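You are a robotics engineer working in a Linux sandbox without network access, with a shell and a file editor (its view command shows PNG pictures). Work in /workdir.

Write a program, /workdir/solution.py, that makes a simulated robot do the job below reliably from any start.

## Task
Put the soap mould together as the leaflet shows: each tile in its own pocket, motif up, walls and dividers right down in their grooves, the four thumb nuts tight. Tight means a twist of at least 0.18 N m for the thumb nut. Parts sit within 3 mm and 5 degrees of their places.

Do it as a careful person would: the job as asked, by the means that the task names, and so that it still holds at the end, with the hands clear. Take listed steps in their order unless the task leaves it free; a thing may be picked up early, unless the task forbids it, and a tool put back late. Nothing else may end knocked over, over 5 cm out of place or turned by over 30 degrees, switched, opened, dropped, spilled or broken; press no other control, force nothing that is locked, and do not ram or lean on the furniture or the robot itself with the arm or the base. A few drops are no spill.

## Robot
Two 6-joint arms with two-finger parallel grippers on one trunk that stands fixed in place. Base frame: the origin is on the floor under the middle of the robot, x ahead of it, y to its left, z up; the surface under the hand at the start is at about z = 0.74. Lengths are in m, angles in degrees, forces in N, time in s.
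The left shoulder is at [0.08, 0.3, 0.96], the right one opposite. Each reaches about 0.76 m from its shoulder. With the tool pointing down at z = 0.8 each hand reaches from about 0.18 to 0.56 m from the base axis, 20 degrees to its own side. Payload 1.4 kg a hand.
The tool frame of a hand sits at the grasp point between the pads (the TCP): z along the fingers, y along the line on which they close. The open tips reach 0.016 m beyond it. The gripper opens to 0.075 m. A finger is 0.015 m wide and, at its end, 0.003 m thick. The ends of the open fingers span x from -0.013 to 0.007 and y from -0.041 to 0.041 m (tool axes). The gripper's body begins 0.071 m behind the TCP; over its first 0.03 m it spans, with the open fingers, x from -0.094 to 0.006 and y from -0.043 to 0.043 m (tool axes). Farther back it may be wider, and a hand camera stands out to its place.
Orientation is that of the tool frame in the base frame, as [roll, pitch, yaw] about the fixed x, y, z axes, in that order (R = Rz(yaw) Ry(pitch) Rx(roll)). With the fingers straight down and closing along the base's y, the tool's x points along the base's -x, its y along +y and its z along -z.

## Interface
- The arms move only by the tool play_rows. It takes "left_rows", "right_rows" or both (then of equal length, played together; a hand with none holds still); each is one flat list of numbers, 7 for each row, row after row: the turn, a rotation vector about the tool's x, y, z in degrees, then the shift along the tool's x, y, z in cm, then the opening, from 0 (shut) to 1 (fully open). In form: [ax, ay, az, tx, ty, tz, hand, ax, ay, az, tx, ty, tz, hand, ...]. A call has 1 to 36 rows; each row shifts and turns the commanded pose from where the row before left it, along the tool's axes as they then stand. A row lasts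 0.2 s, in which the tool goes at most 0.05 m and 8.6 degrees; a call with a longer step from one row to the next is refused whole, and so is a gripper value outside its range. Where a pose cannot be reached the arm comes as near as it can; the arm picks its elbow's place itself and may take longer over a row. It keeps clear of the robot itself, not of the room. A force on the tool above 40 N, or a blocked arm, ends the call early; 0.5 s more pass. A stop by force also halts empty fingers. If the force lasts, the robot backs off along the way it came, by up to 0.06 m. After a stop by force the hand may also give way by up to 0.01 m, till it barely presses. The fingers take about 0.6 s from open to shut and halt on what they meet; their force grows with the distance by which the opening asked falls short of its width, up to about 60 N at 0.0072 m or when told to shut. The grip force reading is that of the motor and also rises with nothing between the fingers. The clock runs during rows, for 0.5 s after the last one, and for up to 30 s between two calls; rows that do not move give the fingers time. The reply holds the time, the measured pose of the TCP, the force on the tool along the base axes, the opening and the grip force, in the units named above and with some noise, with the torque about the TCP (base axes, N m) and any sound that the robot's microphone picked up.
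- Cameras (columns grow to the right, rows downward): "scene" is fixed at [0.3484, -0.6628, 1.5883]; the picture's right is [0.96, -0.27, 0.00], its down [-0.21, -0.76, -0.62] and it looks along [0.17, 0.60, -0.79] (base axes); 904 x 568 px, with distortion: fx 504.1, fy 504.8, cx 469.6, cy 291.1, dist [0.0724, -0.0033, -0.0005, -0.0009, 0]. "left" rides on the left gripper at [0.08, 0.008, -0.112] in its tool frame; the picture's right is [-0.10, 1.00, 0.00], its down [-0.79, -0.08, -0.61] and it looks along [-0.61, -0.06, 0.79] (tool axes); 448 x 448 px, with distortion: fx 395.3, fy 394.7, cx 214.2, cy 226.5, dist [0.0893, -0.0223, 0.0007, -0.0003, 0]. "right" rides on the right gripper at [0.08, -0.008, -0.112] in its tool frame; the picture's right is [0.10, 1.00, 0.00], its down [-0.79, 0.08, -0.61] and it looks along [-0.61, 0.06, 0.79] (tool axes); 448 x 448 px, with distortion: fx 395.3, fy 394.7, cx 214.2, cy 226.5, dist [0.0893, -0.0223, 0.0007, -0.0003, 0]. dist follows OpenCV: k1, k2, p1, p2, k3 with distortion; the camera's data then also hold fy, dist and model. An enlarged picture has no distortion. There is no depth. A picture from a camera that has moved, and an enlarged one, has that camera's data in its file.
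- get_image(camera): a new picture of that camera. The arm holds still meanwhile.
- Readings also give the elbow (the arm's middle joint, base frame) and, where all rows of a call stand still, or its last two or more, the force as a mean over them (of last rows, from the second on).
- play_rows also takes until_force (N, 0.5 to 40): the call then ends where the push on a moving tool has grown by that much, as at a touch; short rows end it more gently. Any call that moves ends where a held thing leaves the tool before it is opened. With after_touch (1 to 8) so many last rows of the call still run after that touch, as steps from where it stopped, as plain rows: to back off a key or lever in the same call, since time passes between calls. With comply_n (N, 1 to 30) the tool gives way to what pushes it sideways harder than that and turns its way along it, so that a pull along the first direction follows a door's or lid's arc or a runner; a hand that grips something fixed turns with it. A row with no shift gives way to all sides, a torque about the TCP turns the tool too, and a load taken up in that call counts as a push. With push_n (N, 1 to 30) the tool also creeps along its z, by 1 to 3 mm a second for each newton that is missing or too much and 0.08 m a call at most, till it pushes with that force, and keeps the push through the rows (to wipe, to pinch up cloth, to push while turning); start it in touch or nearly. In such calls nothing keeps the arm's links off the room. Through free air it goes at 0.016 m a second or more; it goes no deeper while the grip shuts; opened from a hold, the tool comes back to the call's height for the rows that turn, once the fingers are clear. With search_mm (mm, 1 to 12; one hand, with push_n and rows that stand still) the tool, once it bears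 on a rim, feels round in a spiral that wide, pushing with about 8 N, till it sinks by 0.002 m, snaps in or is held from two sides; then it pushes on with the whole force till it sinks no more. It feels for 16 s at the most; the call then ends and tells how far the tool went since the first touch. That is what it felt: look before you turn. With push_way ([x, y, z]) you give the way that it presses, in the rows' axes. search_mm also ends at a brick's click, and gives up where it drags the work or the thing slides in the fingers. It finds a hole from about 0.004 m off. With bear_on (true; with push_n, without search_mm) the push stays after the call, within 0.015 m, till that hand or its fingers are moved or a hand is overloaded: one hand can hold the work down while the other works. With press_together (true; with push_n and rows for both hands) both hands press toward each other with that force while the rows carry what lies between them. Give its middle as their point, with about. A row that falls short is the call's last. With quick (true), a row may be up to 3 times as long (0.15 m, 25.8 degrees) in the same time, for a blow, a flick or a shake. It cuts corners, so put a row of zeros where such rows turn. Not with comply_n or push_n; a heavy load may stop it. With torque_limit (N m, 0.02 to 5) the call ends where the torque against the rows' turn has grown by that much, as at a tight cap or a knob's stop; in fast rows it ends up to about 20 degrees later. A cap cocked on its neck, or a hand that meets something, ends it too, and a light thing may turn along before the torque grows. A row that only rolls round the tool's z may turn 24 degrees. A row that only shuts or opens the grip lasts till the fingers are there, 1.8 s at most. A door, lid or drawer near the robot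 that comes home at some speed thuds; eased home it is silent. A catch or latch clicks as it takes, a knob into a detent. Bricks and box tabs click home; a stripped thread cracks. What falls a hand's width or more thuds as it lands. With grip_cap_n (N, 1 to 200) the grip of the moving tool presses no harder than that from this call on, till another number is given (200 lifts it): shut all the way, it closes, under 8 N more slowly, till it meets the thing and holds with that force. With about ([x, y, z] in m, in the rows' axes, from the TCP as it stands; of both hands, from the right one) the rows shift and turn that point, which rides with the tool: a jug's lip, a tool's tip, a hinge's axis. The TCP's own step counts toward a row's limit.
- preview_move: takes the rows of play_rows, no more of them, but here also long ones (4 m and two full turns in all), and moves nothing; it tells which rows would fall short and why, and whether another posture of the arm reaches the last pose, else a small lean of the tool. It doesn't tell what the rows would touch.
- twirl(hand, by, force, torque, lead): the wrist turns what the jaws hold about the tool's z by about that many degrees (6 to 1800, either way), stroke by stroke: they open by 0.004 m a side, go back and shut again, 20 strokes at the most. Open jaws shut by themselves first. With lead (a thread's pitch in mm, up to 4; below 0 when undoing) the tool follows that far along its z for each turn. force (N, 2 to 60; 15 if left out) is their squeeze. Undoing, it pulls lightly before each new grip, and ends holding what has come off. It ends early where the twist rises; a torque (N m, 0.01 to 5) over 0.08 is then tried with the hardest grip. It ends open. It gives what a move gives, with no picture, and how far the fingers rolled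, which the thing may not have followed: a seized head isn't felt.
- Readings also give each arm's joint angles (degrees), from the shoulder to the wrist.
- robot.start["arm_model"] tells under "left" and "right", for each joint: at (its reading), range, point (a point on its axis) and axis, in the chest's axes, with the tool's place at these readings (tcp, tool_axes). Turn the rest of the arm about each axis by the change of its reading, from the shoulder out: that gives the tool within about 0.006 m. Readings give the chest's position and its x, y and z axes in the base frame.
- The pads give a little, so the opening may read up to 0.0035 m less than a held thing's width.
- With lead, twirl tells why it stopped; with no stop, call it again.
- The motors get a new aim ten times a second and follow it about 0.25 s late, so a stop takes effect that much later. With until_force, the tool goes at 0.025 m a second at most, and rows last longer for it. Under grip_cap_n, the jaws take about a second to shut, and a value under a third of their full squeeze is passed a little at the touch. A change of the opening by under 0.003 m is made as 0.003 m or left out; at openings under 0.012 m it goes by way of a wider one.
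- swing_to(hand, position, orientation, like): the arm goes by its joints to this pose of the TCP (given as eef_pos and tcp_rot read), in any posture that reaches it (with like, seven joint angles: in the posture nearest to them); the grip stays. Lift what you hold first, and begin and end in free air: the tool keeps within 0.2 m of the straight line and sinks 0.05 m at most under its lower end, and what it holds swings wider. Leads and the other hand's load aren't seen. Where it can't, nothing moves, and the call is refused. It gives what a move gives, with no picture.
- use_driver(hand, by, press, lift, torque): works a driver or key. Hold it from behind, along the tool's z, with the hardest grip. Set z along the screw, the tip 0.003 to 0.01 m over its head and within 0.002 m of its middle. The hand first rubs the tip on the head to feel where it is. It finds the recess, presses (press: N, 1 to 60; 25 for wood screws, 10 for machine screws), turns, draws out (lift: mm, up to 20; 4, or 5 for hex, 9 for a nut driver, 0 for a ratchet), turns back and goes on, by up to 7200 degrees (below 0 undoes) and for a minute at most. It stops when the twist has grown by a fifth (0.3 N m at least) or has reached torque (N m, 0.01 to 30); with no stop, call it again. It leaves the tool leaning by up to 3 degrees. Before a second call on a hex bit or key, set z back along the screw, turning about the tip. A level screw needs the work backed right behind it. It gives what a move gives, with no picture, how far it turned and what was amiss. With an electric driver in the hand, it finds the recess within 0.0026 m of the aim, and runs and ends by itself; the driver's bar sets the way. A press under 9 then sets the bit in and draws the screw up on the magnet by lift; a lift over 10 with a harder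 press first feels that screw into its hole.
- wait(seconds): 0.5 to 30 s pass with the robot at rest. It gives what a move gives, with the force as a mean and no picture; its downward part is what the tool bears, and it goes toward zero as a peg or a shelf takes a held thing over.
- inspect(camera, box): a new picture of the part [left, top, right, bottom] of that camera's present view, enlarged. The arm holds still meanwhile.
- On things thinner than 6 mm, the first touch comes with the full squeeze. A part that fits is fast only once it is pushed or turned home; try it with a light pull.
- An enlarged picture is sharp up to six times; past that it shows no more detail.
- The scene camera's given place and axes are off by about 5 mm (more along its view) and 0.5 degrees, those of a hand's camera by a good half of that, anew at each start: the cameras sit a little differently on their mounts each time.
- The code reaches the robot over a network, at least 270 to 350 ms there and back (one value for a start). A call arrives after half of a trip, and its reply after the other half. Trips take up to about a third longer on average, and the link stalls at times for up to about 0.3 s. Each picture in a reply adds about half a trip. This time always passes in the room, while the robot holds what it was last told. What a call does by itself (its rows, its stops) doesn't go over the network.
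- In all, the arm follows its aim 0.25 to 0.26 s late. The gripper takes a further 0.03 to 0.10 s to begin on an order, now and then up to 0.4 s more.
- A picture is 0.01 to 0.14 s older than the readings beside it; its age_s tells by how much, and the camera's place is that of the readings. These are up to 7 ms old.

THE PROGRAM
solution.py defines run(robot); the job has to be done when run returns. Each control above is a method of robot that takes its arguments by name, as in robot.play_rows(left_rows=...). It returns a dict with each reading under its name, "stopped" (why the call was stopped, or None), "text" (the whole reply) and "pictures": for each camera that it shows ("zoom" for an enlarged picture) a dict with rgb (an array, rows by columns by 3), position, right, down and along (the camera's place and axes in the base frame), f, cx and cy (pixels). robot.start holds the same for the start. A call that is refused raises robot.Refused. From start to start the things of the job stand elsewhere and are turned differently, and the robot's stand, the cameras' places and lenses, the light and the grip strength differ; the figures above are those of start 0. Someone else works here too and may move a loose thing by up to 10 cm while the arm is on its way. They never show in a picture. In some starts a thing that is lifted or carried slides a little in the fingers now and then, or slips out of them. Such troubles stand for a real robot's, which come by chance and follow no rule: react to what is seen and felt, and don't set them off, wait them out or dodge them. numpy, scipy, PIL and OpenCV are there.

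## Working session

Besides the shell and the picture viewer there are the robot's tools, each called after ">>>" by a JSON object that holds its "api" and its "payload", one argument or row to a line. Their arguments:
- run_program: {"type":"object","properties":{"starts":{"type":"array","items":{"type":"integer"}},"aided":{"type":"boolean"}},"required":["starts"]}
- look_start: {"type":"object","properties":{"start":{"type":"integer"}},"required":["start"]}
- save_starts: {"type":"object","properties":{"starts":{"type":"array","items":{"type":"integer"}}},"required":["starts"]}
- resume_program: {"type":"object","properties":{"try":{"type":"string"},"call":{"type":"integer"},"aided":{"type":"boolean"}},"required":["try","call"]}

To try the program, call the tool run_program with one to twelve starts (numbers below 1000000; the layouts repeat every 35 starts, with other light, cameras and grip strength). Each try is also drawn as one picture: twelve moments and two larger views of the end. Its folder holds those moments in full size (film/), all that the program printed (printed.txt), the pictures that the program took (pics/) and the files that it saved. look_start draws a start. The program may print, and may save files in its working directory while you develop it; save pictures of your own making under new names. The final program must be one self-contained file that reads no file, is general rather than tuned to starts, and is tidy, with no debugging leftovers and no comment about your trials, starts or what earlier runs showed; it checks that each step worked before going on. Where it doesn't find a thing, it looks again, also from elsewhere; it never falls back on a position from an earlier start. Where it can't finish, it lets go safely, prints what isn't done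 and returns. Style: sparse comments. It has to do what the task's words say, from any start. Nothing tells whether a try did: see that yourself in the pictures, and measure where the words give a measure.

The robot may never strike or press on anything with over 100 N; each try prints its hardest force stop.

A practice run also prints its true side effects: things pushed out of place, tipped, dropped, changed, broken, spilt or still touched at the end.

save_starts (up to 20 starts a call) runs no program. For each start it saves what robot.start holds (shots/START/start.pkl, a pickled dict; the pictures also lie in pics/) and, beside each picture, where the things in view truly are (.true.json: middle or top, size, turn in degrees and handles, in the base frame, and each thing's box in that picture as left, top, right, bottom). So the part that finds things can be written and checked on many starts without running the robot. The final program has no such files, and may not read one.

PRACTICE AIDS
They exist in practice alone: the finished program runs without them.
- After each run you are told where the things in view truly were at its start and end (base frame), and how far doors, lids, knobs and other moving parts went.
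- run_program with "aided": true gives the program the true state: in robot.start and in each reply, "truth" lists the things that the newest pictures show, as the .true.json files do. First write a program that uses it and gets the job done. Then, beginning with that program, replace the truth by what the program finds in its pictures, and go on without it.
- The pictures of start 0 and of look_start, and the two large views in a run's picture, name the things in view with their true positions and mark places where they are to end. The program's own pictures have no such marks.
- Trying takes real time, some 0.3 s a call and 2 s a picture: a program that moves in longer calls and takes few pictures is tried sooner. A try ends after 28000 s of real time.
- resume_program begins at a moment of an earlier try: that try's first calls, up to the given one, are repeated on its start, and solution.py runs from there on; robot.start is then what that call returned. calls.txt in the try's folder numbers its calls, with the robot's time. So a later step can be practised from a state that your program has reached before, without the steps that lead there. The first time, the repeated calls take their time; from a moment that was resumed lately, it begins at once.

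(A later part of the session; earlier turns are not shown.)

```bash
cd /workdir && cat src/30_arm.py src/40_plan.py src/60_job.py
```

```text
# ---------------------------------------------------------------- the arms

LIMITS = np.array([(-148, 173), (-88, 118), (2, 175), (-88, 88), (2, 178), (-118, 118)]) * DEG
STRAIGHTEST = 24 * DEG
WIDEST = 0.075


class Trouble(Exception):
    """A step did not work."""


def camera_pose(picture):
    return pose(np.c_[picture['right'], picture['down'], picture['along']], picture['position'])


class Arm:
    """The readings' kinematics, and a calibrated copy of them that tells where the tool truly is."""

    def __init__(self, name):
        self.name, self.side = name, 1 if name == 'left' else -1
        s = self.side
        self.foot = np.array([0.06, 0.3 * s, 0.96])
        self.pivots = self.foot + [(0, 0, 0), (0.02, 0, 0), (0.02, 0, 0.264), (-0.04, 0, 0.509), (-0.04, 0, 0.583),
                                   (-0.04, 0, 0.583), (0.004, -0.1663 * s, 0.583)]
        self.axes = np.array([(0, 0, -s), (0, 1, 0), (0, 1, 0), (0, 1, 0), (-s, 0, 0), (0, 1, 0)], float)
        self.home = pose(np.array([(1, 0, 0), (0, 0, -s), (0, s, 0)]), self.pivots[6])
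        self.screws = np.zeros((6, 4, 4))
        for screw, axis, pivot in zip(self.screws, self.axes, self.pivots):
            screw[:3, :3], screw[:3, 3] = np.cross(np.eye(3), axis), np.cross(pivot, axis)
        along = unit(np.array([-0.6092, -0.0596 * s, 0.7908]))
        right = unit(np.cross(along, UP))
        self.tool = Node(np.eye(4))
        self.camera = Node(pose(np.c_[right, np.cross(along, right), along], (0.08, 0.0078 * s, -0.112)), self.tool)
        self.sightings, self.flaws, self.doubt = [], np.zeros(48), np.eye(48)
        self.links = self.flawed_links(self.flaws)
        self.fix = np.eye(4)
        self.q = self.read = self.aim = self.opening = self.held = None
        self.asked = WIDEST

    def flawed_links(self, flaws):
        """Each link is a little out of shape, and each joint reads off."""
        twists = flaws[:42].reshape(7, 6) * np.vstack([spread(10, 0.5), [spread(1.5, 0.3)] * 6])
        twists[:6, 3:] += self.axes * (flaws[42:] * (1, 1.5, 1.5, 3, 2, 2) * DEG)[:, None]
        return [shift(*p) @ from_twist(x) @ shift(*-p) for p, x in zip(self.pivots, twists)]

    def forward(self, q, links=None):
        q = np.asarray(q)[..., None, None]
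        T = np.eye(4)
        for i, screw in enumerate(self.screws):
            if links:
                T = T @ links[i]
            T = T @ (np.eye(4) + np.sin(q[..., i, :, :]) * screw + (1 - np.cos(q[..., i, :, :])) * screw @ screw)
        return (T @ links[6] if links else T) @ self.home

    def backward(self, T):
        x, z = T[..., :3, 0], T[..., :3, 2]
        wrist = T[..., :3, 3] - 0.1663 * z - 0.044 * x - self.foot
        out = unit(wrist * (1, 1, 0))
        dot = lambda a, b: (a * b).sum(-1)
        pitch = np.arctan2(dot(z, out), z[..., 2]) % (2 * np.pi)
        level = out * np.cos(pitch)[..., None] - UP * np.sin(pitch)[..., None]
        r, h = dot(wrist, out) - 0.02 - 0.074 * np.sin(pitch), wrist[..., 2] - 0.074 * np.cos(pitch)
        upper, fore = 0.264, np.hypot(0.06, 0.245)
        bend = np.arccos(np.clip((r * r + h * h - upper ** 2 - fore ** 2) / (2 * upper * fore), -1, 1))
        q2 = np.arctan2(r, h) - np.arctan2(fore * np.sin(bend), upper + fore * np.cos(bend))
        q3 = bend + np.arctan2(0.06, 0.245)
        return np.stack([-self.side * np.arctan2(out[..., 1], out[..., 0]), q2, q3, pitch - q2 - q3,
                         np.arccos(np.clip(-self.side * dot(z, np.cross(UP, out)), -1, 1)),
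                         -self.side * np.arctan2(dot(np.cross(level, x), z), dot(level, x))], -1)

    def truly(self, q):
        return self.fix @ self.forward(q, self.links)

    def solve(self, T):
        """The joint readings at which the tool truly has this pose (or these poses)."""
        T = np.asarray(T)
        q = self.backward(T)
        for _ in range(4):
            q = self.backward(self.forward(q) @ inverse(self.truly(q)) @ T)
        return q

    def ease(self, q):
        """How far the posture is from the nearest joint limit and from the stretched arm."""
        return np.minimum(np.minimum(q - LIMITS[:, 0], LIMITS[:, 1] - q).min(-1) - 2 * DEG, q[..., 2] - STRAIGHTEST)

    def take(self, read):
        self.read = read
        self.tool.T = self.truly(self.q) @ inverse(self.forward(self.q)) @ read

    def keep_fix(self):
        """Keeps what a fit has made of the tool's pose as a correction for the moves nearby."""
        fitted = self.tool.T
        self.fix = np.eye(4)
        self.take(self.read)
        self.fix, self.tool.T = fitted @ inverse(self.tool.T), fitted

    def linearise(self, q):
        """The camera's pose, and how it changes with the flaws."""
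        C = self.forward(q, self.links) @ self.camera.T
        back = inverse(C)
        D = np.array([back @ self.forward(q, self.flawed_links(self.flaws + step)) @ self.camera.T
                      for step in 1e-3 * np.eye(48)])
        return C, np.moveaxis(np.concatenate([D[..., :3, 3], D[..., (2, 0, 1), (1, 2, 0)]], -1), 0, -1) / 1e-3

    def camera_doubt(self, q):
        J = self.linearise(q)[1]
        return J @ self.doubt @ np.swapaxes(J, -1, -2) + np.diag(spread(0.8, 0.15) ** 2)

    def learn(self, camera, covariance):
        """Takes the camera's fitted pose as a sighting, and fits the flaws to all sightings."""
        seen = camera @ inverse(self.read @ self.camera.T) @ self.forward(self.q) @ self.camera.T
        self.sightings.append((self.q, seen, inverse(np.linalg.cholesky(covariance + np.diag(spread(0.6, 0.12) ** 2)))))
        qs, seen, whiten = map(np.array, zip(*self.sightings))
        for _ in range(2):
            C, J = self.linearise(qs)
            r = np.einsum('nij,nj->ni', whiten, [to_twist(D) for D in inverse(C) @ seen])
            w = 1 / np.sqrt(1 + (r * r).mean(1) / 9) if _ else np.ones(len(r))
            J, r = (w[:, None, None] * whiten @ J).reshape(-1, 48), (w[:, None] * r).ravel()
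            self.doubt = inverse(J.T @ J + np.eye(48))
            self.flaws = self.flaws + self.doubt @ (J.T @ r - self.flaws)
            self.links = self.flawed_links(self.flaws)
        self.take(self.read)


class Rig:
    """Talks to the robot."""

    def __init__(self, robot):
        self.robot = robot
        self.left, self.right = self.arms = Arm('left'), Arm('right')
        self.scene = Node(camera_pose(robot.start['pictures']['scene']))
        self.update(robot.start)

    def other(self, arm):
        return self.arms[arm is self.left]

    def update(self, reply):
        self.reply = reply
        for arm in self.arms:
            roll, pitch, yaw = np.array(reply[arm.name + '_tcp_rot']) * DEG
            arm.q = np.delete(reply[arm.name + '_joint angles'], 2) * DEG
            arm.take(pose(turn((0, 0, yaw)) @ turn((0, pitch, 0)) @ turn((roll, 0, 0)), reply[arm.name + '_eef_pos']))
            arm.opening = reply[arm.name + '_opening']
            arm.aim = arm.read
        return reply

    def play(self, paths, **options):
        """Plays paths of poses, given as the readings would have them, and tells why they were stopped, if so."""
        count = max(map(len, paths.values()))
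        for first in range(0, count, 36):
            rows, aims = {}, {}
            for arm, path in paths.items():
                poses = [arm.aim] + [path[min(i, len(path) - 1)] for i in range(first, min(first + 36, count))]
                steps = np.array([to_twist(inverse(a) @ b) for a, b in zip(poses, poses[1:])])
                table = np.c_[steps[:, 3:] / DEG, steps[:, :3] * 100, np.full(len(steps), arm.asked / WIDEST)]
                rows[arm.name + '_rows'], aims[arm] = np.round(table, 5).ravel().tolist(), poses[-1]
            stopped = self.update(self.robot.play_rows(**rows, **options))['stopped']
            if stopped:
                return stopped
            if first + 36 < count:
                for arm, aim in aims.items():
                    arm.aim = aim

    def rows_through(self, arm, postures, step=0.04):
        """Poses for a way through these postures, straight in the joints' space."""
        path, last = [], arm.q
        for q in postures:
            fine = arm.forward(np.linspace(last, q, 9))
            lengths = [max(np.array(gap(a, b)) / (step, 7.5 * DEG)) for a, b in zip(fine, fine[1:])]
            path += list(arm.forward(np.linspace(last, q, int(8 * max(lengths)) + 2)[1:]))
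            last = q
        return path

    def rows_along(self, arm, poses, step):
        """Poses for a way that is truly straight between these poses."""
        path = [arm.tool.T]
        for T in poses:
            path += line(path[-1], T, step)
        postures = arm.solve(path[1:])
        if arm.ease(postures).min() < -6 * DEG:
            raise Trouble(f'the {arm.name} arm cannot reach there')
        return list(arm.forward(postures))

    def follow(self, paths, **options):
        stopped = self.play(paths, **options)
        if stopped:
            raise Trouble(stopped)

    def move(self, arm, *poses, step=0.02, **options):
        self.follow({arm: self.rows_along(arm, poses, step)}, **options)

    def settle(self, arm, T, within=0.7 * MM, lever=0.05, tries=3):
        """Corrects the tool's pose till it is that near, for points as far from it as the lever."""
        for _ in range(tries):
            offset, angle = gap(arm.tool.T, T)
            if np.hypot(offset, angle * lever) < within:
                break
            self.move(arm, T)

    def grip(self, widths, **options):
        for arm, width in widths.items():
            arm.asked = float(np.clip(width, 0, WIDEST))
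        self.play({arm: [arm.read] * (3 if arm.asked == 0 else 1) for arm in widths}, **options)

    def picture(self, camera, box=None):
        if box is None:
            return self.robot.get_image(camera=camera)['pictures'][camera]
        return self.robot.inspect(camera=camera, box=[int(round(b)) for b in box])['pictures']['zoom']

    def look(self, arm, box=None):
        return View(self.picture(arm.name, box), arm.camera).mask_gripper(arm.opening)


# ---------------------------------------------------------------- planning

def grid(*ranges, step):
    axes = [np.linspace(a, b, int(np.ceil((b - a) / step)) + 1) for a, b in ranges]
    return np.array(list(itertools.product(*axes)))


def hull_points(box, step, margin):
    points = grid(*box, step=step)
    points = points[(abs(points[:, :, None] - np.array(box)) < 1e-9).any((1, 2))]
    return np.c_[points, np.full(len(points), margin)]


def gripper_points():
    """Points on a finger and on the rest of the hand, each with the room that it needs."""
    finger = []
    for z in np.r_[15.5:0:-3, -2:-61:-5.5] * MM:
        back, front, thick = (np.interp(-z, -FINGER[:, 0], FINGER[:, i]) for i in (1, 2, 3))
        room = np.interp(z, (-0.04, 0, 0.012), (0.003, 0.001, 0.0005))
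        finger += [(x, y, z, room) for x, y in grid((back, front), (0, thick), step=0.0065) if y in (0, thick) or x in (back, front)]
    body = [hull_points([(-0.095, 0.006), (-0.048, 0.048), (-0.1, -0.06)], 0.014, 0.008),
            hull_points([(0.073, 0.097), (-0.02, 0.02), (-0.133, -0.109)], 0.013, 0.008),
            [(x, 0, -0.132, 0.012) for x in (0.0, 0.02, 0.04, 0.06)],
            [(-0.044, 0, z, 0.045) for z in (-0.12, -0.15, -0.18, -0.21)]]
    return np.array(finger), np.vstack(body)


FINGER_POINTS, BODY_POINTS = gripper_points()
PART_POINTS = {kind: hull_points(np.c_[s.boxes[:, :, 0].min(0), s.boxes[:, :, 1].max(0)], 0.007 if kind != 'base' else 0.02, 0)
               for kind, s in SHAPES.items()}


def hand_points(opening, held=None):
    finger = FINGER_POINTS + (0, opening / 2, 0, 0)
    clouds = [finger, finger * (1, -1, 1, 1), BODY_POINTS]
    if held:
        clouds.append(np.c_[apply(held.T, PART_POINTS[held.kind][:, :3]), PART_POINTS[held.kind][:, 3]])
    return np.vstack(clouds)


def box_distance(points, boxes):
    d = np.maximum(boxes[:, :, 0] - points[:, None], points[:, None] - boxes[:, :, 1])
    return (np.linalg.norm(np.maximum(d, 0), axis=2) + np.minimum(d.max(2), 0)).min(1)


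def clearance(T, cloud, things, enough=0.012, table=True):
    """The least room to spare between the points of a cloud at this pose and the things, or the table."""
    points, need = apply(T, cloud[:, :3]), cloud[:, 3]
    height = points[:, 2] - need - TABLE
    least = min(enough, height.min()) if table else enough
    points, need = points[height < 0.11], need[height < 0.11]
    for thing in things if len(points) else ():
        W, boxes = thing.world, thing.shape.boxes
        local = (points - W[:3, 3]) @ W[:3, :3]
        near = box_distance(local, np.c_[boxes[:, :, 0].min(0), boxes[:, :, 1].max(0)][None]) - need < least
        if near.any():
            least = min(least, (box_distance(local[near], boxes) - need[near]).min())
    return least


def raised(T, height):
    return shift(z=height) @ T


def route(arm, goal, things):
    """Postures that lead to the goal over everything, the arm leaning back to lift its hand."""
    cloud = hand_points(max(arm.asked, arm.opening), arm.held)
    ends = [clearance(arm.truly(q), cloud, things) for q in (arm.q, goal)]

    def lifted(q, height):
        while arm.truly(q)[2, 3] < height and q[1] > -20 * DEG:
            q = np.minimum(q + np.array([0, -1, 0, 1, 0, 0]) * DEG, LIMITS[:, 1] - 3 * DEG)
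        return q

    best = None
    for height in (0, 0.84, 0.88, 0.92, 0.97):
        way = [arm.q, lifted(arm.q, height), lifted(goal, height), goal]
        fine = np.vstack([np.linspace(a, b, int(abs(b - a) @ (0.5, 0.5, 0.4, 0.3, 0.3, 0.2) / 0.012) + 2) for a, b in zip(way, way[1:])])
        poses = arm.truly(fine)
        room = np.inf
        for T in poses:
            allowed = [end + 0.25 * gap(T, E)[0] - 0.002 for end, E in zip(ends, poses[[0, -1]])]
            room = min(room, clearance(T, cloud, things, 0.02) - min(0.015, *allowed))
            if best and room < best[0]:
                break
        if not best or room > best[0]:
            best = room, [q for q, last in zip(way[1:], way) if abs(q - last).max() > 1e-6]
        if room >= 0:
            break
    return best[1]


# For each kind: heights of the fingertips over its underside, places along it, and how far the tool may lean across it.
GRIPS = {'tile': ((7,), (0, 8, 16), 0), 'long wall': ((29,), (0, 14, 45, 60), 12), 'end wall': ((31,), (0, 15, 30), 12),
         'long divider': ((33,), (0, 14, 45), 4), 'cross divider': ((33,), (18, 32, 45), 4), 'bar': ((2,), (0, 15, 30, 50), 0)}
# How far a part travels straight down into its place.
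ENTRY = {'tile': 0.004, 'long wall': 0.075, 'end wall': 0.05, 'long divider': 0.05, 'cross divider': 0.05, 'bar': 0.025,
         'nut': 0.0}
HOVER = 0.03


def tip_pose(yaw, tilt, point):
    """The tool's pose with the middle of the fingertips over a point, and their lowest corner at its height."""
    T = downward(yaw, tilt)
    tips = apply(T, [(-0.005, 0, 0.0155), (0.0065, 0, 0.0155)])
    T[:3, 3] = np.array(point) - np.r_[tips.mean(0)[:2], tips[:, 2].min()]
    return T


def grasps_of(kind):
    """Poses of the tool in the part's frame, and how bad each is."""
    if kind == 'nut':
        return np.array([downward(a * DEG, 0, (0, 0, 0.019)) for a in range(0, 360, 10)]), np.zeros(36)
    heights, places, _ = GRIPS[kind]
    options = list(itertools.product((0, np.pi), range(-25, 46, 5), heights, {*places, *(-p for p in places)}))
    poses = [tip_pose(yaw, tilt * DEG, (place * MM, 0, height * MM)) for yaw, tilt, height, place in options]
    scale = 12 if kind == 'tile' else 25
    return np.array(poses), np.array([((tilt - 5) / 20) ** 2 + (place / scale) ** 2 for _, tilt, _, place in options])


GRASPS = {kind: grasps_of(kind) for kind in ENTRY}


def strain(arm, poses, rise):
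    """How awkward it is for the arm to be at these poses and that much above them."""
    q = arm.solve(np.array([poses, raised(poses, rise)]))
    ease = arm.ease(q).min(0)
    return np.where(ease > 0, (np.maximum(20 * DEG - ease, 0) / (10 * DEG)) ** 2 + ((q[0, :, 4] - np.pi / 2) / 0.9) ** 2, np.inf)


class Plan:
    def __init__(self, arm, grasp, lean, opening, goal, cost):
        self.arm, self.grasp, self.lean, self.opening, self.goal, self.cost = arm, grasp, lean, opening, goal, cost

    def pick(self, part):
        return leaning(part.world, self.grasp, self.lean)


def leaning(W, grasps, lean):
    top = shift(z=0.04)
    return W @ top @ pose(turn((lean, 0, 0))) @ inverse(top) @ grasps


def plan(arm, part, goals, things, at=None, entry=None):
    """The best way to take a part and put it at one of the goals, or None."""
    grasps, cost = GRASPS[part.kind]
    others = [t for t in things if t is not part]
    lying = Thing(part.kind, part.world if at is None else at)
    width, most = part.shape.size[1], GRIPS.get(part.kind, (0, 0, 0))[2]
    entry = ENTRY[part.kind] if entry is None else entry
    leans = np.linspace(-most, most, 5 if most else 1) * DEG
    picking = np.array([strain(arm, leaning(lying.world, grasps, a), HOVER) + (a / (4 * DEG)) ** 2 for a in leans])
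    total = np.array([cost + picking.min(0) + strain(arm, goal @ grasps, entry + 0.008) for goal in goals])
    best, takes = None, {}

    def take(g):
        T = leaning(lying.world, grasps[g], leans[picking[:, g].argmin()])
        options = []
        for spare in (0.018, 0.011, 0.006):
            opening = min(width + spare, WIDEST)
            if clearance(T, hand_points(opening + 0.02), [lying], table=False) < 0.001 or clearance(T, hand_points(opening), []) < 0:
                break
            options.append((min(clearance(T, hand_points(opening), others, table=False), spare / 2 - 0.0005), opening))
            if options[-1][0] > 0.005:
                break
        return max(options, default=(-1, 0))

    for k, g in zip(*np.unravel_index(np.argsort(total, None), total.shape)):
        if total[k, g] >= (best.cost if best else np.inf):
            break
        if g not in takes:
            takes[g] = take(g)
        room, opening = takes[g]
        if room < 0.0003:
            continue
        there = clearance(goals[k] @ grasps[g], hand_points(width + 0.003), others, table=False)
        value = total[k, g] + (max(0.005 - room, 0) / 0.002) ** 2 + (max(0.003 - there, 0) / 0.0015) ** 2
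        if there > 0 and (not best or value < best.cost):
            best = Plan(arm, grasps[g], leans[picking[:, g].argmin()], opening, goals[k], value)
    return best


def slot(x, y, z, *yaws):
    return [flat(x * MM, y * MM, z * MM, yaw * DEG) for yaw in yaws]


# The leaflet's steps: for each place in the base's frame, what goes there and the poses that it may have.
STEPS = [
    [(colour, 'tile', slot(x, y, PLATE - POCKET_DEPTH, 90, -90)) for colour, (x, y) in POCKETS.items() if x == 0],
    [(colour, 'tile', slot(x, y, PLATE - POCKET_DEPTH, 90, -90)) for colour, (x, y) in POCKETS.items() if x != 0],
    [('long wall', 'long wall', slot(0, y, PLATE, 180 * (y > 0))) for y in (83.5, -83.5)],
    [('end wall', 'end wall', slot(x, 0, PLATE, np.sign(x) * 90)) for x in (89, -89)],
    [('long divider', 'long divider', slot(0, 0, PLATE, 0, 180))],
    [('cross divider', 'cross divider', slot(x, 0, PLATE, 90, -90)) for x in (28.5, -28.5)],
    [('bar', 'bar', slot(x, 0, PLATE + 50, 90, -90)) for x in (104, -104)],
    [('nut', 'nut', slot(x, y, STUD_TOP, 0)) for x, y in STUDS],
]


# ---------------------------------------------------------------- the job

class Job:
    def __init__(self, robot):
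        self.rig = Rig(robot)
        self.things, self.placed, self.base = [], [], None

    def around(self, *but):
        return [t for t in self.things if t not in but and all(t is not arm.held for arm in self.rig.arms)]

    def swing(self, arm, T, opening=None):
        goal = arm.solve(T) if np.ndim(T) == 2 else T
        if arm.ease(goal) < -6 * DEG:
            raise Trouble(f'the {arm.name} arm cannot reach there')
        if opening is not None:
            arm.asked = opening
        way = route(arm, goal, self.around())
        if way:
            self.rig.follow({arm: self.rig.rows_through(arm, way)})
        arm.fix = np.eye(4)
        arm.take(arm.read)

    def park(self, arm):
        rest = np.array([-40, 12, 0, 0, 90, 0]) * DEG + np.array([0, 0, 92, 76, 0, 0]) * DEG
        if abs(arm.q - rest).max() > 5 * DEG:
            self.swing(arm, rest)

    def use(self, arm):
        self.park(self.rig.other(arm))

    def find_mount(self, arm, pictures):
        views = [View(p, arm.camera) for p in pictures]
        fingers = Thing('fingers', np.eye(4), parent=arm.tool)
        fit = Fit(views, [fingers], {arm.camera: spread(3, 0.25)}, spacing=3).search(count=6000).search(count=300).refine()
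        if fit.support()[0] < 0.55:
            fit.undo()

    def viewpoints(self, arm, count=1500):
        """Postures from which the hand's camera sees the base."""
        sight = unit(arm.camera.T[:3, 2] - 0.2 * arm.camera.T[:3, 1])
        poses = []
        for _ in range(count):
            T = downward(RNG.uniform(-np.pi, np.pi), RNG.uniform(-20, 35) * DEG) @ pose(turn((RNG.uniform(-0.3, 0.3), 0, 0)))
            target = apply(self.base.world, (*RNG.uniform(-0.04, 0.04, 2), 0.016))
            T[:3, 3] = target - T[:3, :3] @ (arm.camera.T[:3, 3] + sight * RNG.uniform(0.22, 0.44))
            low = apply(T, [(0, 0, 0.016), (0.1, 0, -0.11), (-0.096, 0, -0.047)])[:, 2].min()
            if low > TABLE + 0.135 and T[0, 3] > 0.24 and T[1, 3] * arm.side > -0.15 and (T[:3, :3] @ sight)[2] < -0.55:
                poses.append(T)
        postures = arm.solve(poses)
        return postures[arm.ease(postures) > 4 * DEG]

    def calibrate(self, arm):
        self.use(arm)
        postures = self.viewpoints(arm)[:150]
        for _ in range(16):
            if len(arm.sightings) >= 9:
                return
            if len(arm.sightings) < 2:
                steepness = -(arm.truly(postures) @ arm.camera.T)[:, 2, 2]
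                worth = steepness + 0.1 * RNG.random(len(postures))
            else:
                worth = np.linalg.slogdet(arm.camera_doubt(postures))[1] - 0.3 * abs(postures - arm.q).max(1)
            self.swing(arm, postures[worth.argmax()], WIDEST)
            postures = np.delete(postures, worth.argmax(), 0)
            view = self.rig.look(arm)
            view.camera = Node(arm.camera.world)
            doubt = np.linalg.cholesky(arm.camera_doubt(arm.q))
            fit = Fit([view], [self.base], {view.camera: doubt}, self.around())
            fit.search(count=20000 if len(arm.sightings) < 3 else 4000).search(count=300).refine()
            support, points = fit.support()
            if support > 0.68 and points > 60:
                arm.learn(view.camera.T, fit.error(view.camera))
        if len(arm.sightings) < 4:
            raise Trouble(f'the {arm.name} camera does not make out the base')

    def sight(self, arm, part, reach=5):
        """Fits the things on the table to a new picture from this hand; tells whether the part is there."""
        view = self.rig.look(arm)
        near = [t for t in self.around() if t is part or t.parent is None and gap(t.world, part.world)[0] < 0.13]
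        priors = {t: on_table(reach, 0.6 * reach) if t is part else on_table(3, 1.5) for t in near}
        priors[arm.tool] = spread(1.5, 0.3)
        fit = Fit([view], near, priors, self.around())
        fit.search([part, arm.tool], [part])
        for t in near:
            if t is not part:
                fit.search([t], [t], 500)
        support, points = fit.refine().support(part)
        if support < 0.55 or points < 12:
            fit.undo()
            return False
        arm.keep_fix()
        return True

    def pick(self, way, part):
        arm, rig = way.arm, self.rig
        self.use(arm)
        self.swing(arm, raised(way.pick(part), HOVER), way.opening)
        for reach in (5, 2, 2):
            if not self.sight(arm, part, reach):
                raise Trouble(f'the {part.name} is not where it was')
            hover = raised(way.pick(part), HOVER)
            if gap(arm.tool.T, hover)[0] < 0.003:
                break
            rig.move(arm, hover)
        T = way.pick(part)
        rig.settle(arm, raised(T, part.shape.size[2] - (T[2, 3] - part.world[2, 3] - 0.019)), 0.001, tries=2)
        rig.move(arm, T, step=0.012)
        rig.settle(arm, T, 0.0012, tries=2)
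        rig.grip({arm: 0})
        if not -0.004 < arm.opening - part.shape.size[1] < 0.002:
            raise Trouble(f'the fingers missed the {part.name}')
        part.attach(arm.tool)
        across = part.T[:3, 1] * np.sign(part.T[1, 1])
        part.T = pose(turn(np.cross(across, (0, 1, 0)))) @ part.T
        part.T[1, 3] -= (part.T @ np.r_[0, 0, part.shape.size[2] / 2, 1])[1]
        arm.held = part
        rig.move(arm, raised(T, HOVER), step=0.015)

    def sight_held(self, arm, wide):
        """Fits the part in the hand, and the mould under it, to a new picture."""
        part, mould = arm.held, [self.base] + self.placed
        view = self.rig.look(arm)
        k = 1 if wide else 0.35
        priors = {part: spread((3 * k, 0.4, 2 * k), (0.5, 2.5 * k, 0.4)), self.base: on_table(4 * k, 1.5 * k), arm.tool: spread(1.5 * k, 0.3 * k)}
        priors.update({t: on_table(0.4, 0.15) for t in self.placed})
        fit = Fit([view], [part] + mould, priors, self.around())
        fit.search([part], [part], 2000).search([self.base, arm.tool], mould, 3000).refine()
        arm.keep_fix()
        return fit

    def place(self, arm, where):
        rig, part = self.rig, arm.held
        entry = ENTRY[part.kind]
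        tool_at = lambda height: raised(self.base.world @ where @ inverse(part.T), height)
        self.swing(arm, tool_at(entry + (0.016 if part.kind == 'tile' else 0.01)))
        self.sight_held(arm, True)
        rig.settle(arm, tool_at(entry + 0.003), 0.001, 0.07, 2)
        self.sight_held(arm, False)
        rig.settle(arm, tool_at(entry + 0.002), 0.0005, 0.07, 4)
        self.insert(arm, tool_at(0))
        rig.grip({arm: part.shape.size[1] + 0.004})
        arm.held = None
        part.parent, part.T = self.base, where.copy()
        self.placed.append(part)
        rig.move(arm, raised(arm.tool.T, HOVER), step=0.015)

    def insert(self, arm, home):
        rig, part = self.rig, arm.held
        lever = part.shape.size[0] / 2
        size = 0.0
        for _ in range(14):
            left = arm.tool.T[2, 3] - home[2, 3]
            centre = raised(home, left)
            middle = (centre @ part.T)[:3, 3]
            poses = [shift(size * np.cos(k), size * np.sin(k)) @ about(middle, UP * 0.5 * size / lever * np.sin(0.6 * k)) @ centre
                     for k in np.arange(12) * np.pi / 3 + RNG.uniform(0, 6)] + [centre]
            path = list(arm.forward(arm.solve(poses + [raised(centre, -0.01)])))
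            way = arm.read[:3, :3].T @ unit(path.pop()[:3, 3] - path[-1][:3, 3])
            rig.follow({arm: path if size else path[:6]}, push_n=4, push_way=way.tolist())
            now = arm.tool.T[2, 3] - home[2, 3]
            if now < 0.0015:
                return
            if left - now < 0.003:
                size = min(size + 0.0012, 0.005)
        raise Trouble(f'the {part.name} does not go home')
```

```bash
cd /workdir && cat dev/debug.py dev/t1.py dev/core.py dev/build.py dev/sheet.py dev/c6.py dev/layouts.py dev/p1.py; ls runs; ls runs/012_start0 | head -30
```

```text
# ======== development only
import pickle, time, os, traceback
np.set_printoptions(precision=2, suppress=True, linewidth=170)
DBG = dict(calls=0, fits=0, t0=time.time())
def say(*a): print(f"[{DBG['calls']} {time.time()-DBG['t0']:.0f}s]", *a, flush=True)
def tw(T): return to_twist(T)*[1e3,1e3,1e3,57.3,57.3,57.3]
class Tap:
    def __init__(s, robot): s._r=robot; s.start=robot.start; s.Refused=robot.Refused; s.truth={}
    def __getattr__(s, name):
        def call(**k):
            r=getattr(s._r,name)(**k); DBG['calls']+=1
            if r.get('stopped'): say('STOPPED',name,r['stopped'])
            if name not in('play_rows','get_image','inspect') or 'search_mm' in k or 'sound' in r['text'] or 'hear' in r['text']: say(name,'TEXT',[l for l in r['text'].split('\n') if not l.startswith(('left_','right_','chest','truth'))][:4])
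            if 'truth' in r: DBG['truth']=r['truth']
            return r
        return call
def overlay(view,edges):
    im=view.rgb[...,::-1].copy()
    for e in edges:
        if e.view is not view: continue
        for u,c,o in zip(e.uv,e.clear,e.offset):
            x,y=np.round(u).astype(int)
            if x>=0 and y>=0: im[y:y+2,x:x+2]=(255,0,255) if c>.2 and abs(o)<1 else (255,255,0)
    return im
_refine=Fit.refine
def refine(self,*a,**k):
    _refine(self,*a,**k)
    import sys
    who=sys._getframe(1).f_code.co_name
    if who in DBG.get('quiet',()): return self
    DBG['fits']+=1; os.makedirs('fits',exist_ok=True)
    cv2.imwrite(f"fits/{DBG['calls']:04d}_{who}.jpg",np.hstack([cv2.resize(overlay(v,self.edges),None,fx=448/v.rgb.shape[0],fy=448/v.rgb.shape[0]) for v in self.views]))
    moved={n:tw(inverse(self.start[n])@n.T) for n in self.priors}
    main=[t for t in self.things if t in self.priors and (t.parent is None or not isinstance(t.parent,Thing))][:3]
    say(' fit',who,'%.2f/%d'%self.support(),'|'.join(f"{t.name} %.2f/%d {moved[t].round(1)}"%self.support(t) for t in main),*[moved[n].round(1) for n in moved if not isinstance(n,Thing)])
    return self
Fit.refine=refine
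_play=Rig.play
def play(self,paths,**o):
    r=_play(self,paths,**o)
    if 'push_n' in o or DBG.get('verbose'):
        for arm,p in paths.items(): say('  play',arm.name,len(p),'pos',arm.tool.T[:3,3]*1e3,'off',(arm.read[:3,3]-p[-1][:3,3])*1e3,(rotvec(arm.read[:3,:3]@p[-1][:3,:3].T)/DEG).round(1),'F',self.reply[arm.name+'_ft_force'],'w %.1f'%(arm.opening*1e3))
    return r
Rig.play=play
def truth_things(truth):
    out=[]
    for t in truth:
        n=t['name']; kind={'mould base':'base','clamp bar':'bar','thumb nut':'nut'}.get(n,'tile' if 'tile' in n else n)
        out.append(Thing(kind,flat(*t['centre'][:2],t['foot_top_z'][0],(t['yaw']+90*(kind=='tile'))*DEG),n.split()[0] if kind=='tile' else kind))
    return out
def checkpoint(job):
    r=job.rig.robot; job.rig.robot=None; rep=job.rig.reply; job.rig.reply=None
    os.makedirs('ck',exist_ok=True); open(f"ck/{DBG['calls']}.pkl",'wb').write(dumps(job)); job.rig.robot=r; job.rig.reply=rep; say('checkpoint')
import io
class _P(pickle.Pickler):
    def persistent_id(s,o):
        if isinstance(o,type) and o.__name__ in globals() and globals()[o.__name__] is o: return ('c',o.__name__)
        if isinstance(o,Shape): return ('s',[k for k,v in SHAPES.items() if v is o][0])
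    def reducer_override(s,o):
        if not isinstance(o,type) and type(o).__name__ in globals() and globals()[type(o).__name__] is type(o) and hasattr(o,'__dict__'):
            import copyreg; return copyreg._reconstructor,(type(o),object,None),o.__dict__
        return NotImplemented
class _U(pickle.Unpickler):
    def persistent_load(s,p): return globals()[p[1]] if p[0]=='c' else SHAPES[p[1]]
def dumps(o): b=io.BytesIO(); _P(b).dump(o); return b.getvalue()
def restore(path,robot):
    job=_U(open(path,'rb')).load(); job.rig.robot=robot; DBG['calls']=int(os.path.basename(path)[:-4])
    if robot is not None and 'left_eef_pos' in robot.start: job.rig.update(robot.start)
    return job
def run(robot):
    robot=Tap(robot); job=Job(robot); rig=job.rig
    job.things=truth_things(robot.start['truth']); job.base=job.things[0]
    D=[t for t in job.things if 'divider' in t.kind]; T=D[0].T.copy(); T[:3,3]=np.mean([d.T[:3,3] for d in D],0)-(0,0,.006); job.things.append(Thing('rack',T))
    for arm in rig.arms:
        job.find_mount(arm,[robot.start['pictures'][arm.name]])
    for arm in rig.arms: job.calibrate(arm)
    job.park(rig.right)
    checkpoint(job)
    for step in STEPS[:4]:
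        for name,kind,slots in step:
            arm=rig.right if kind in('tile','bar') else rig.left
            t0=time.time()
            ways=[(plan(arm,p,[job.base.world@s for s in slots],job.things),p) for p in job.things if p.name==name and p not in job.placed]
            ways=[w for w in ways if w[0]]
            if not ways: say('no plan',name); continue
            way,part=min(ways,key=lambda w:w[0].cost)
            say('PLAN',name,'cost %.1f'%way.cost,'grasp',way.grasp[:3,3]*1e3,'tilt %.0f'%(np.arcsin(way.grasp[0,2])/DEG),'open',way.opening,'%.1fs'%(time.time()-t0))
            where=inverse(job.base.world)@way.goal
            job.pick(way,part); job.place(arm,where); checkpoint(job)
    job.park(rig.left)
import sys,pickle,time,glob,json; sys.path.insert(0,'/workdir/dev')
for _f in sorted(glob.glob('/workdir/src/*.py')): exec(compile(open(_f).read(),_f,'exec'))
from sheet import sheet
np.set_printoptions(precision=3,suppress=True,linewidth=170)
def overlay(view,edges,k=1):
    im=view.rgb[...,::-1].copy(); im[view.free==0]=im[view.free==0]//2+np.uint8([40,0,0])
    im=cv2.resize(im,None,fx=k,fy=k,interpolation=cv2.INTER_CUBIC)
    for e in edges:
        if e.view is not view: continue
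        if not hasattr(e,'clear'): e.locate({}).measure(1.5)
        for u,c,o in zip(e.uv,e.clear,e.offset):
            x,y=np.round((u+.5)*k-.5).astype(int)
            im[max(y,0):max(y+2,0),max(x,0):max(x+2,0)]=(255,0,255) if c>.2 and abs(o)<1 else (255,255,0)
    return im
import glob,sys
def source(extra=()):
    return ''.join(open(f).read() for f in sorted(glob.glob('/workdir/src/*.py')))+''.join('\n'+open(f).read() for f in extra)
if __name__=='__main__':
    open('/workdir/solution.py','w').write(source(sys.argv[1:]).rstrip()+'\n')
import sys,cv2,numpy as np
def sheet(ims,out,cols=3,h=448):
    ims=[cv2.resize(i,(int(i.shape[1]*h/i.shape[0]),h),interpolation=cv2.INTER_AREA if i.shape[0]>h else cv2.INTER_CUBIC) for i in ims]
    w=max(i.shape[1] for i in ims); rows=(len(ims)+cols-1)//cols
    W=np.zeros((rows*h,cols*w,3),np.uint8)
    for k,i in enumerate(ims): W[k//cols*h:k//cols*h+h,k%cols*w:k%cols*w+i.shape[1]]=i
    cv2.imwrite(out,W)
if __name__=='__main__':
    cols,h=int(sys.argv[1]),int(sys.argv[2])
    ims=[]
    for f in sys.argv[3:]:
        i=cv2.imread(f); cv2.putText(i,f.split('/')[-1][:-4],(4,14),0,.45,(0,255,255)); ims.append(i)
    sheet(ims,'/workdir/pics/s.png',cols,h)
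from core import *
data=pickle.load(open('cal.pkl','rb'))
for (run,h),D in data.items():
    D=[d for d in D if d['s'][0]>.7]; arm=Arm(h); arm.camera.T=D[0]['mount']
    for d in D: d['q']=arm.backward(d['T']); d['seen']=d['cam']@inverse(d['mount'])
    for d in D:
        if d['q'][2]>55*DEG:
            arm.q=d['q']; arm.take(d['T']); arm.learn(d['seen']@arm.camera.T,d['cov'])
    print(run,h,(arm.flaws[42:]*(1,1.5,1.5,3,2,2)).round(1),arm.flaws[:3]*10)
    for d in sorted(D,key=lambda d:d['q'][2])[:9]:
        T=arm.truly(d['q']); a=-arm.side*d['q'][0]; R=turn((0,0,a))
        print('  ',(d['q']/DEG).round(0),'res',(R.T@(d['seen'][:3,3]-T[:3,3])*1e3).round(1),(R.T@rotvec(d['seen'][:3,:3]@T[:3,:3].T)/DEG).round(1),'raw',(R.T@(d['seen'][:3,3]-d['T'][:3,3])*1e3).round(1),(R.T@rotvec(d['seen'][:3,:3]@d['T'][:3,:3].T)/DEG).round(1))
import json,pickle,numpy as np,cv2
def things(s):
    t=json.load(open(f'/workdir/shots/{s}/pics/000_scene.true.json'))['things']
    for c in ['left','right']:
        for x in json.load(open(f'/workdir/shots/{s}/pics/000_{c}.true.json'))['things']:
            if not any(y['name']==x['name'] and y['centre']==x['centre'] for y in t): t.append(x)
    return t
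if __name__=='__main__':
    S=230
    W=np.full((9*190,4*400,3),255,np.uint8)
    for s in range(35):
        ox,oy=(s%4)*400,(s//4)*190
        def P(p): return (int(ox+200-p[1]*S),int(oy+205-p[0]*S))
        for sg in (1,-1):
            pts=[P((0.06+0.52*np.cos(a),sg*0.3+0.52*np.sin(a))) for a in np.linspace(-1.4,1.4,30)]
            cv2.polylines(W,[np.array(pts)],False,(200,200,255))
        for x in things(s):
            a=np.radians(x['yaw']);R=np.array([[np.cos(a),-np.sin(a)],[np.sin(a),np.cos(a)]])
            c=np.array([[1,1],[1,-1],[-1,-1],[-1,1]])*np.array(x['size'][:2])/2@R.T+x['centre'][:2]
            cv2.polylines(W,[np.array([P(p) for p in c])],True,(0,0,0))
            if x['name']=='mould base': cv2.circle(W,P(R@[0,-0.1]+x['centre'][:2]),3,(0,0,255),-1)
        cv2.putText(W,str(s),(ox+10,oy+30),0,0.7,(255,0,0))
    cv2.imwrite('/workdir/pics/layouts.png',W)
    st={}
    for s in range(35):
        for x in things(s):
            c=x['centre']; st.setdefault(x['name'],[]).append([c[0],c[1],np.hypot(c[0]-.06,c[1]-.3),np.hypot(c[0]-.06,c[1]+.3),x['yaw']%180])
    for k,v in st.items():
        v=np.array(v); print(k,len(v),v.min(0).round(2),v.max(0).round(2))
from core import *
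L,R=Arm('left'),Arm('right')
def places(B):
    base=Thing('base',B); things=[base]; out=[]
    for step in STEPS:
        worst=0
        for name,kind,slots in step:
            best=np.inf
            for arm in ([R] if kind in('tile','bar') else [L] if kind!='nut' else [L,R]):
                grasps,cost=GRASPS[kind]; w=SHAPES[kind].size[1]
                for s in slots:
                    tot=cost+strain(arm,B@s@grasps,ENTRY[kind]+.008)
                    if kind=='nut': best=min(best,np.sort(tot)[6]); continue
                    for g in np.argsort(tot):
                        if tot[g]>=best: break
                        key=(name,id(s),g)
                        if key not in cache: cache[key]=clearance(B@s@grasps[g],hand_points(w+.003),things,table=False)
                        c=cache[key]
                        if c>0: best=min(best,tot[g]+(max(.003-c,0)/.0015)**2)
            worst=max(worst,best); things.append(Thing(kind,B@slots[0]))
        out.append(worst)
    return out
cache={}
for yaw in (90,110,135,180,45,70):
    for x in (.38,.42,.46,.50):
        print(yaw,x,' | '.join(' '.join('%2.0f'%min(v,99) for v in places(flat(x,y,TABLE,yaw*DEG))) for y in (.08,.04,0,-.04)).replace('99','--'))
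003_start1
004_start1
005_start0
006_start0
007_start0
007_start11
008_start0
009_start0
010_start12
011_start0
011_start11
012_start0
calls.txt
ck
film
film.png
fits
pics
printed.txt
solution.py
```

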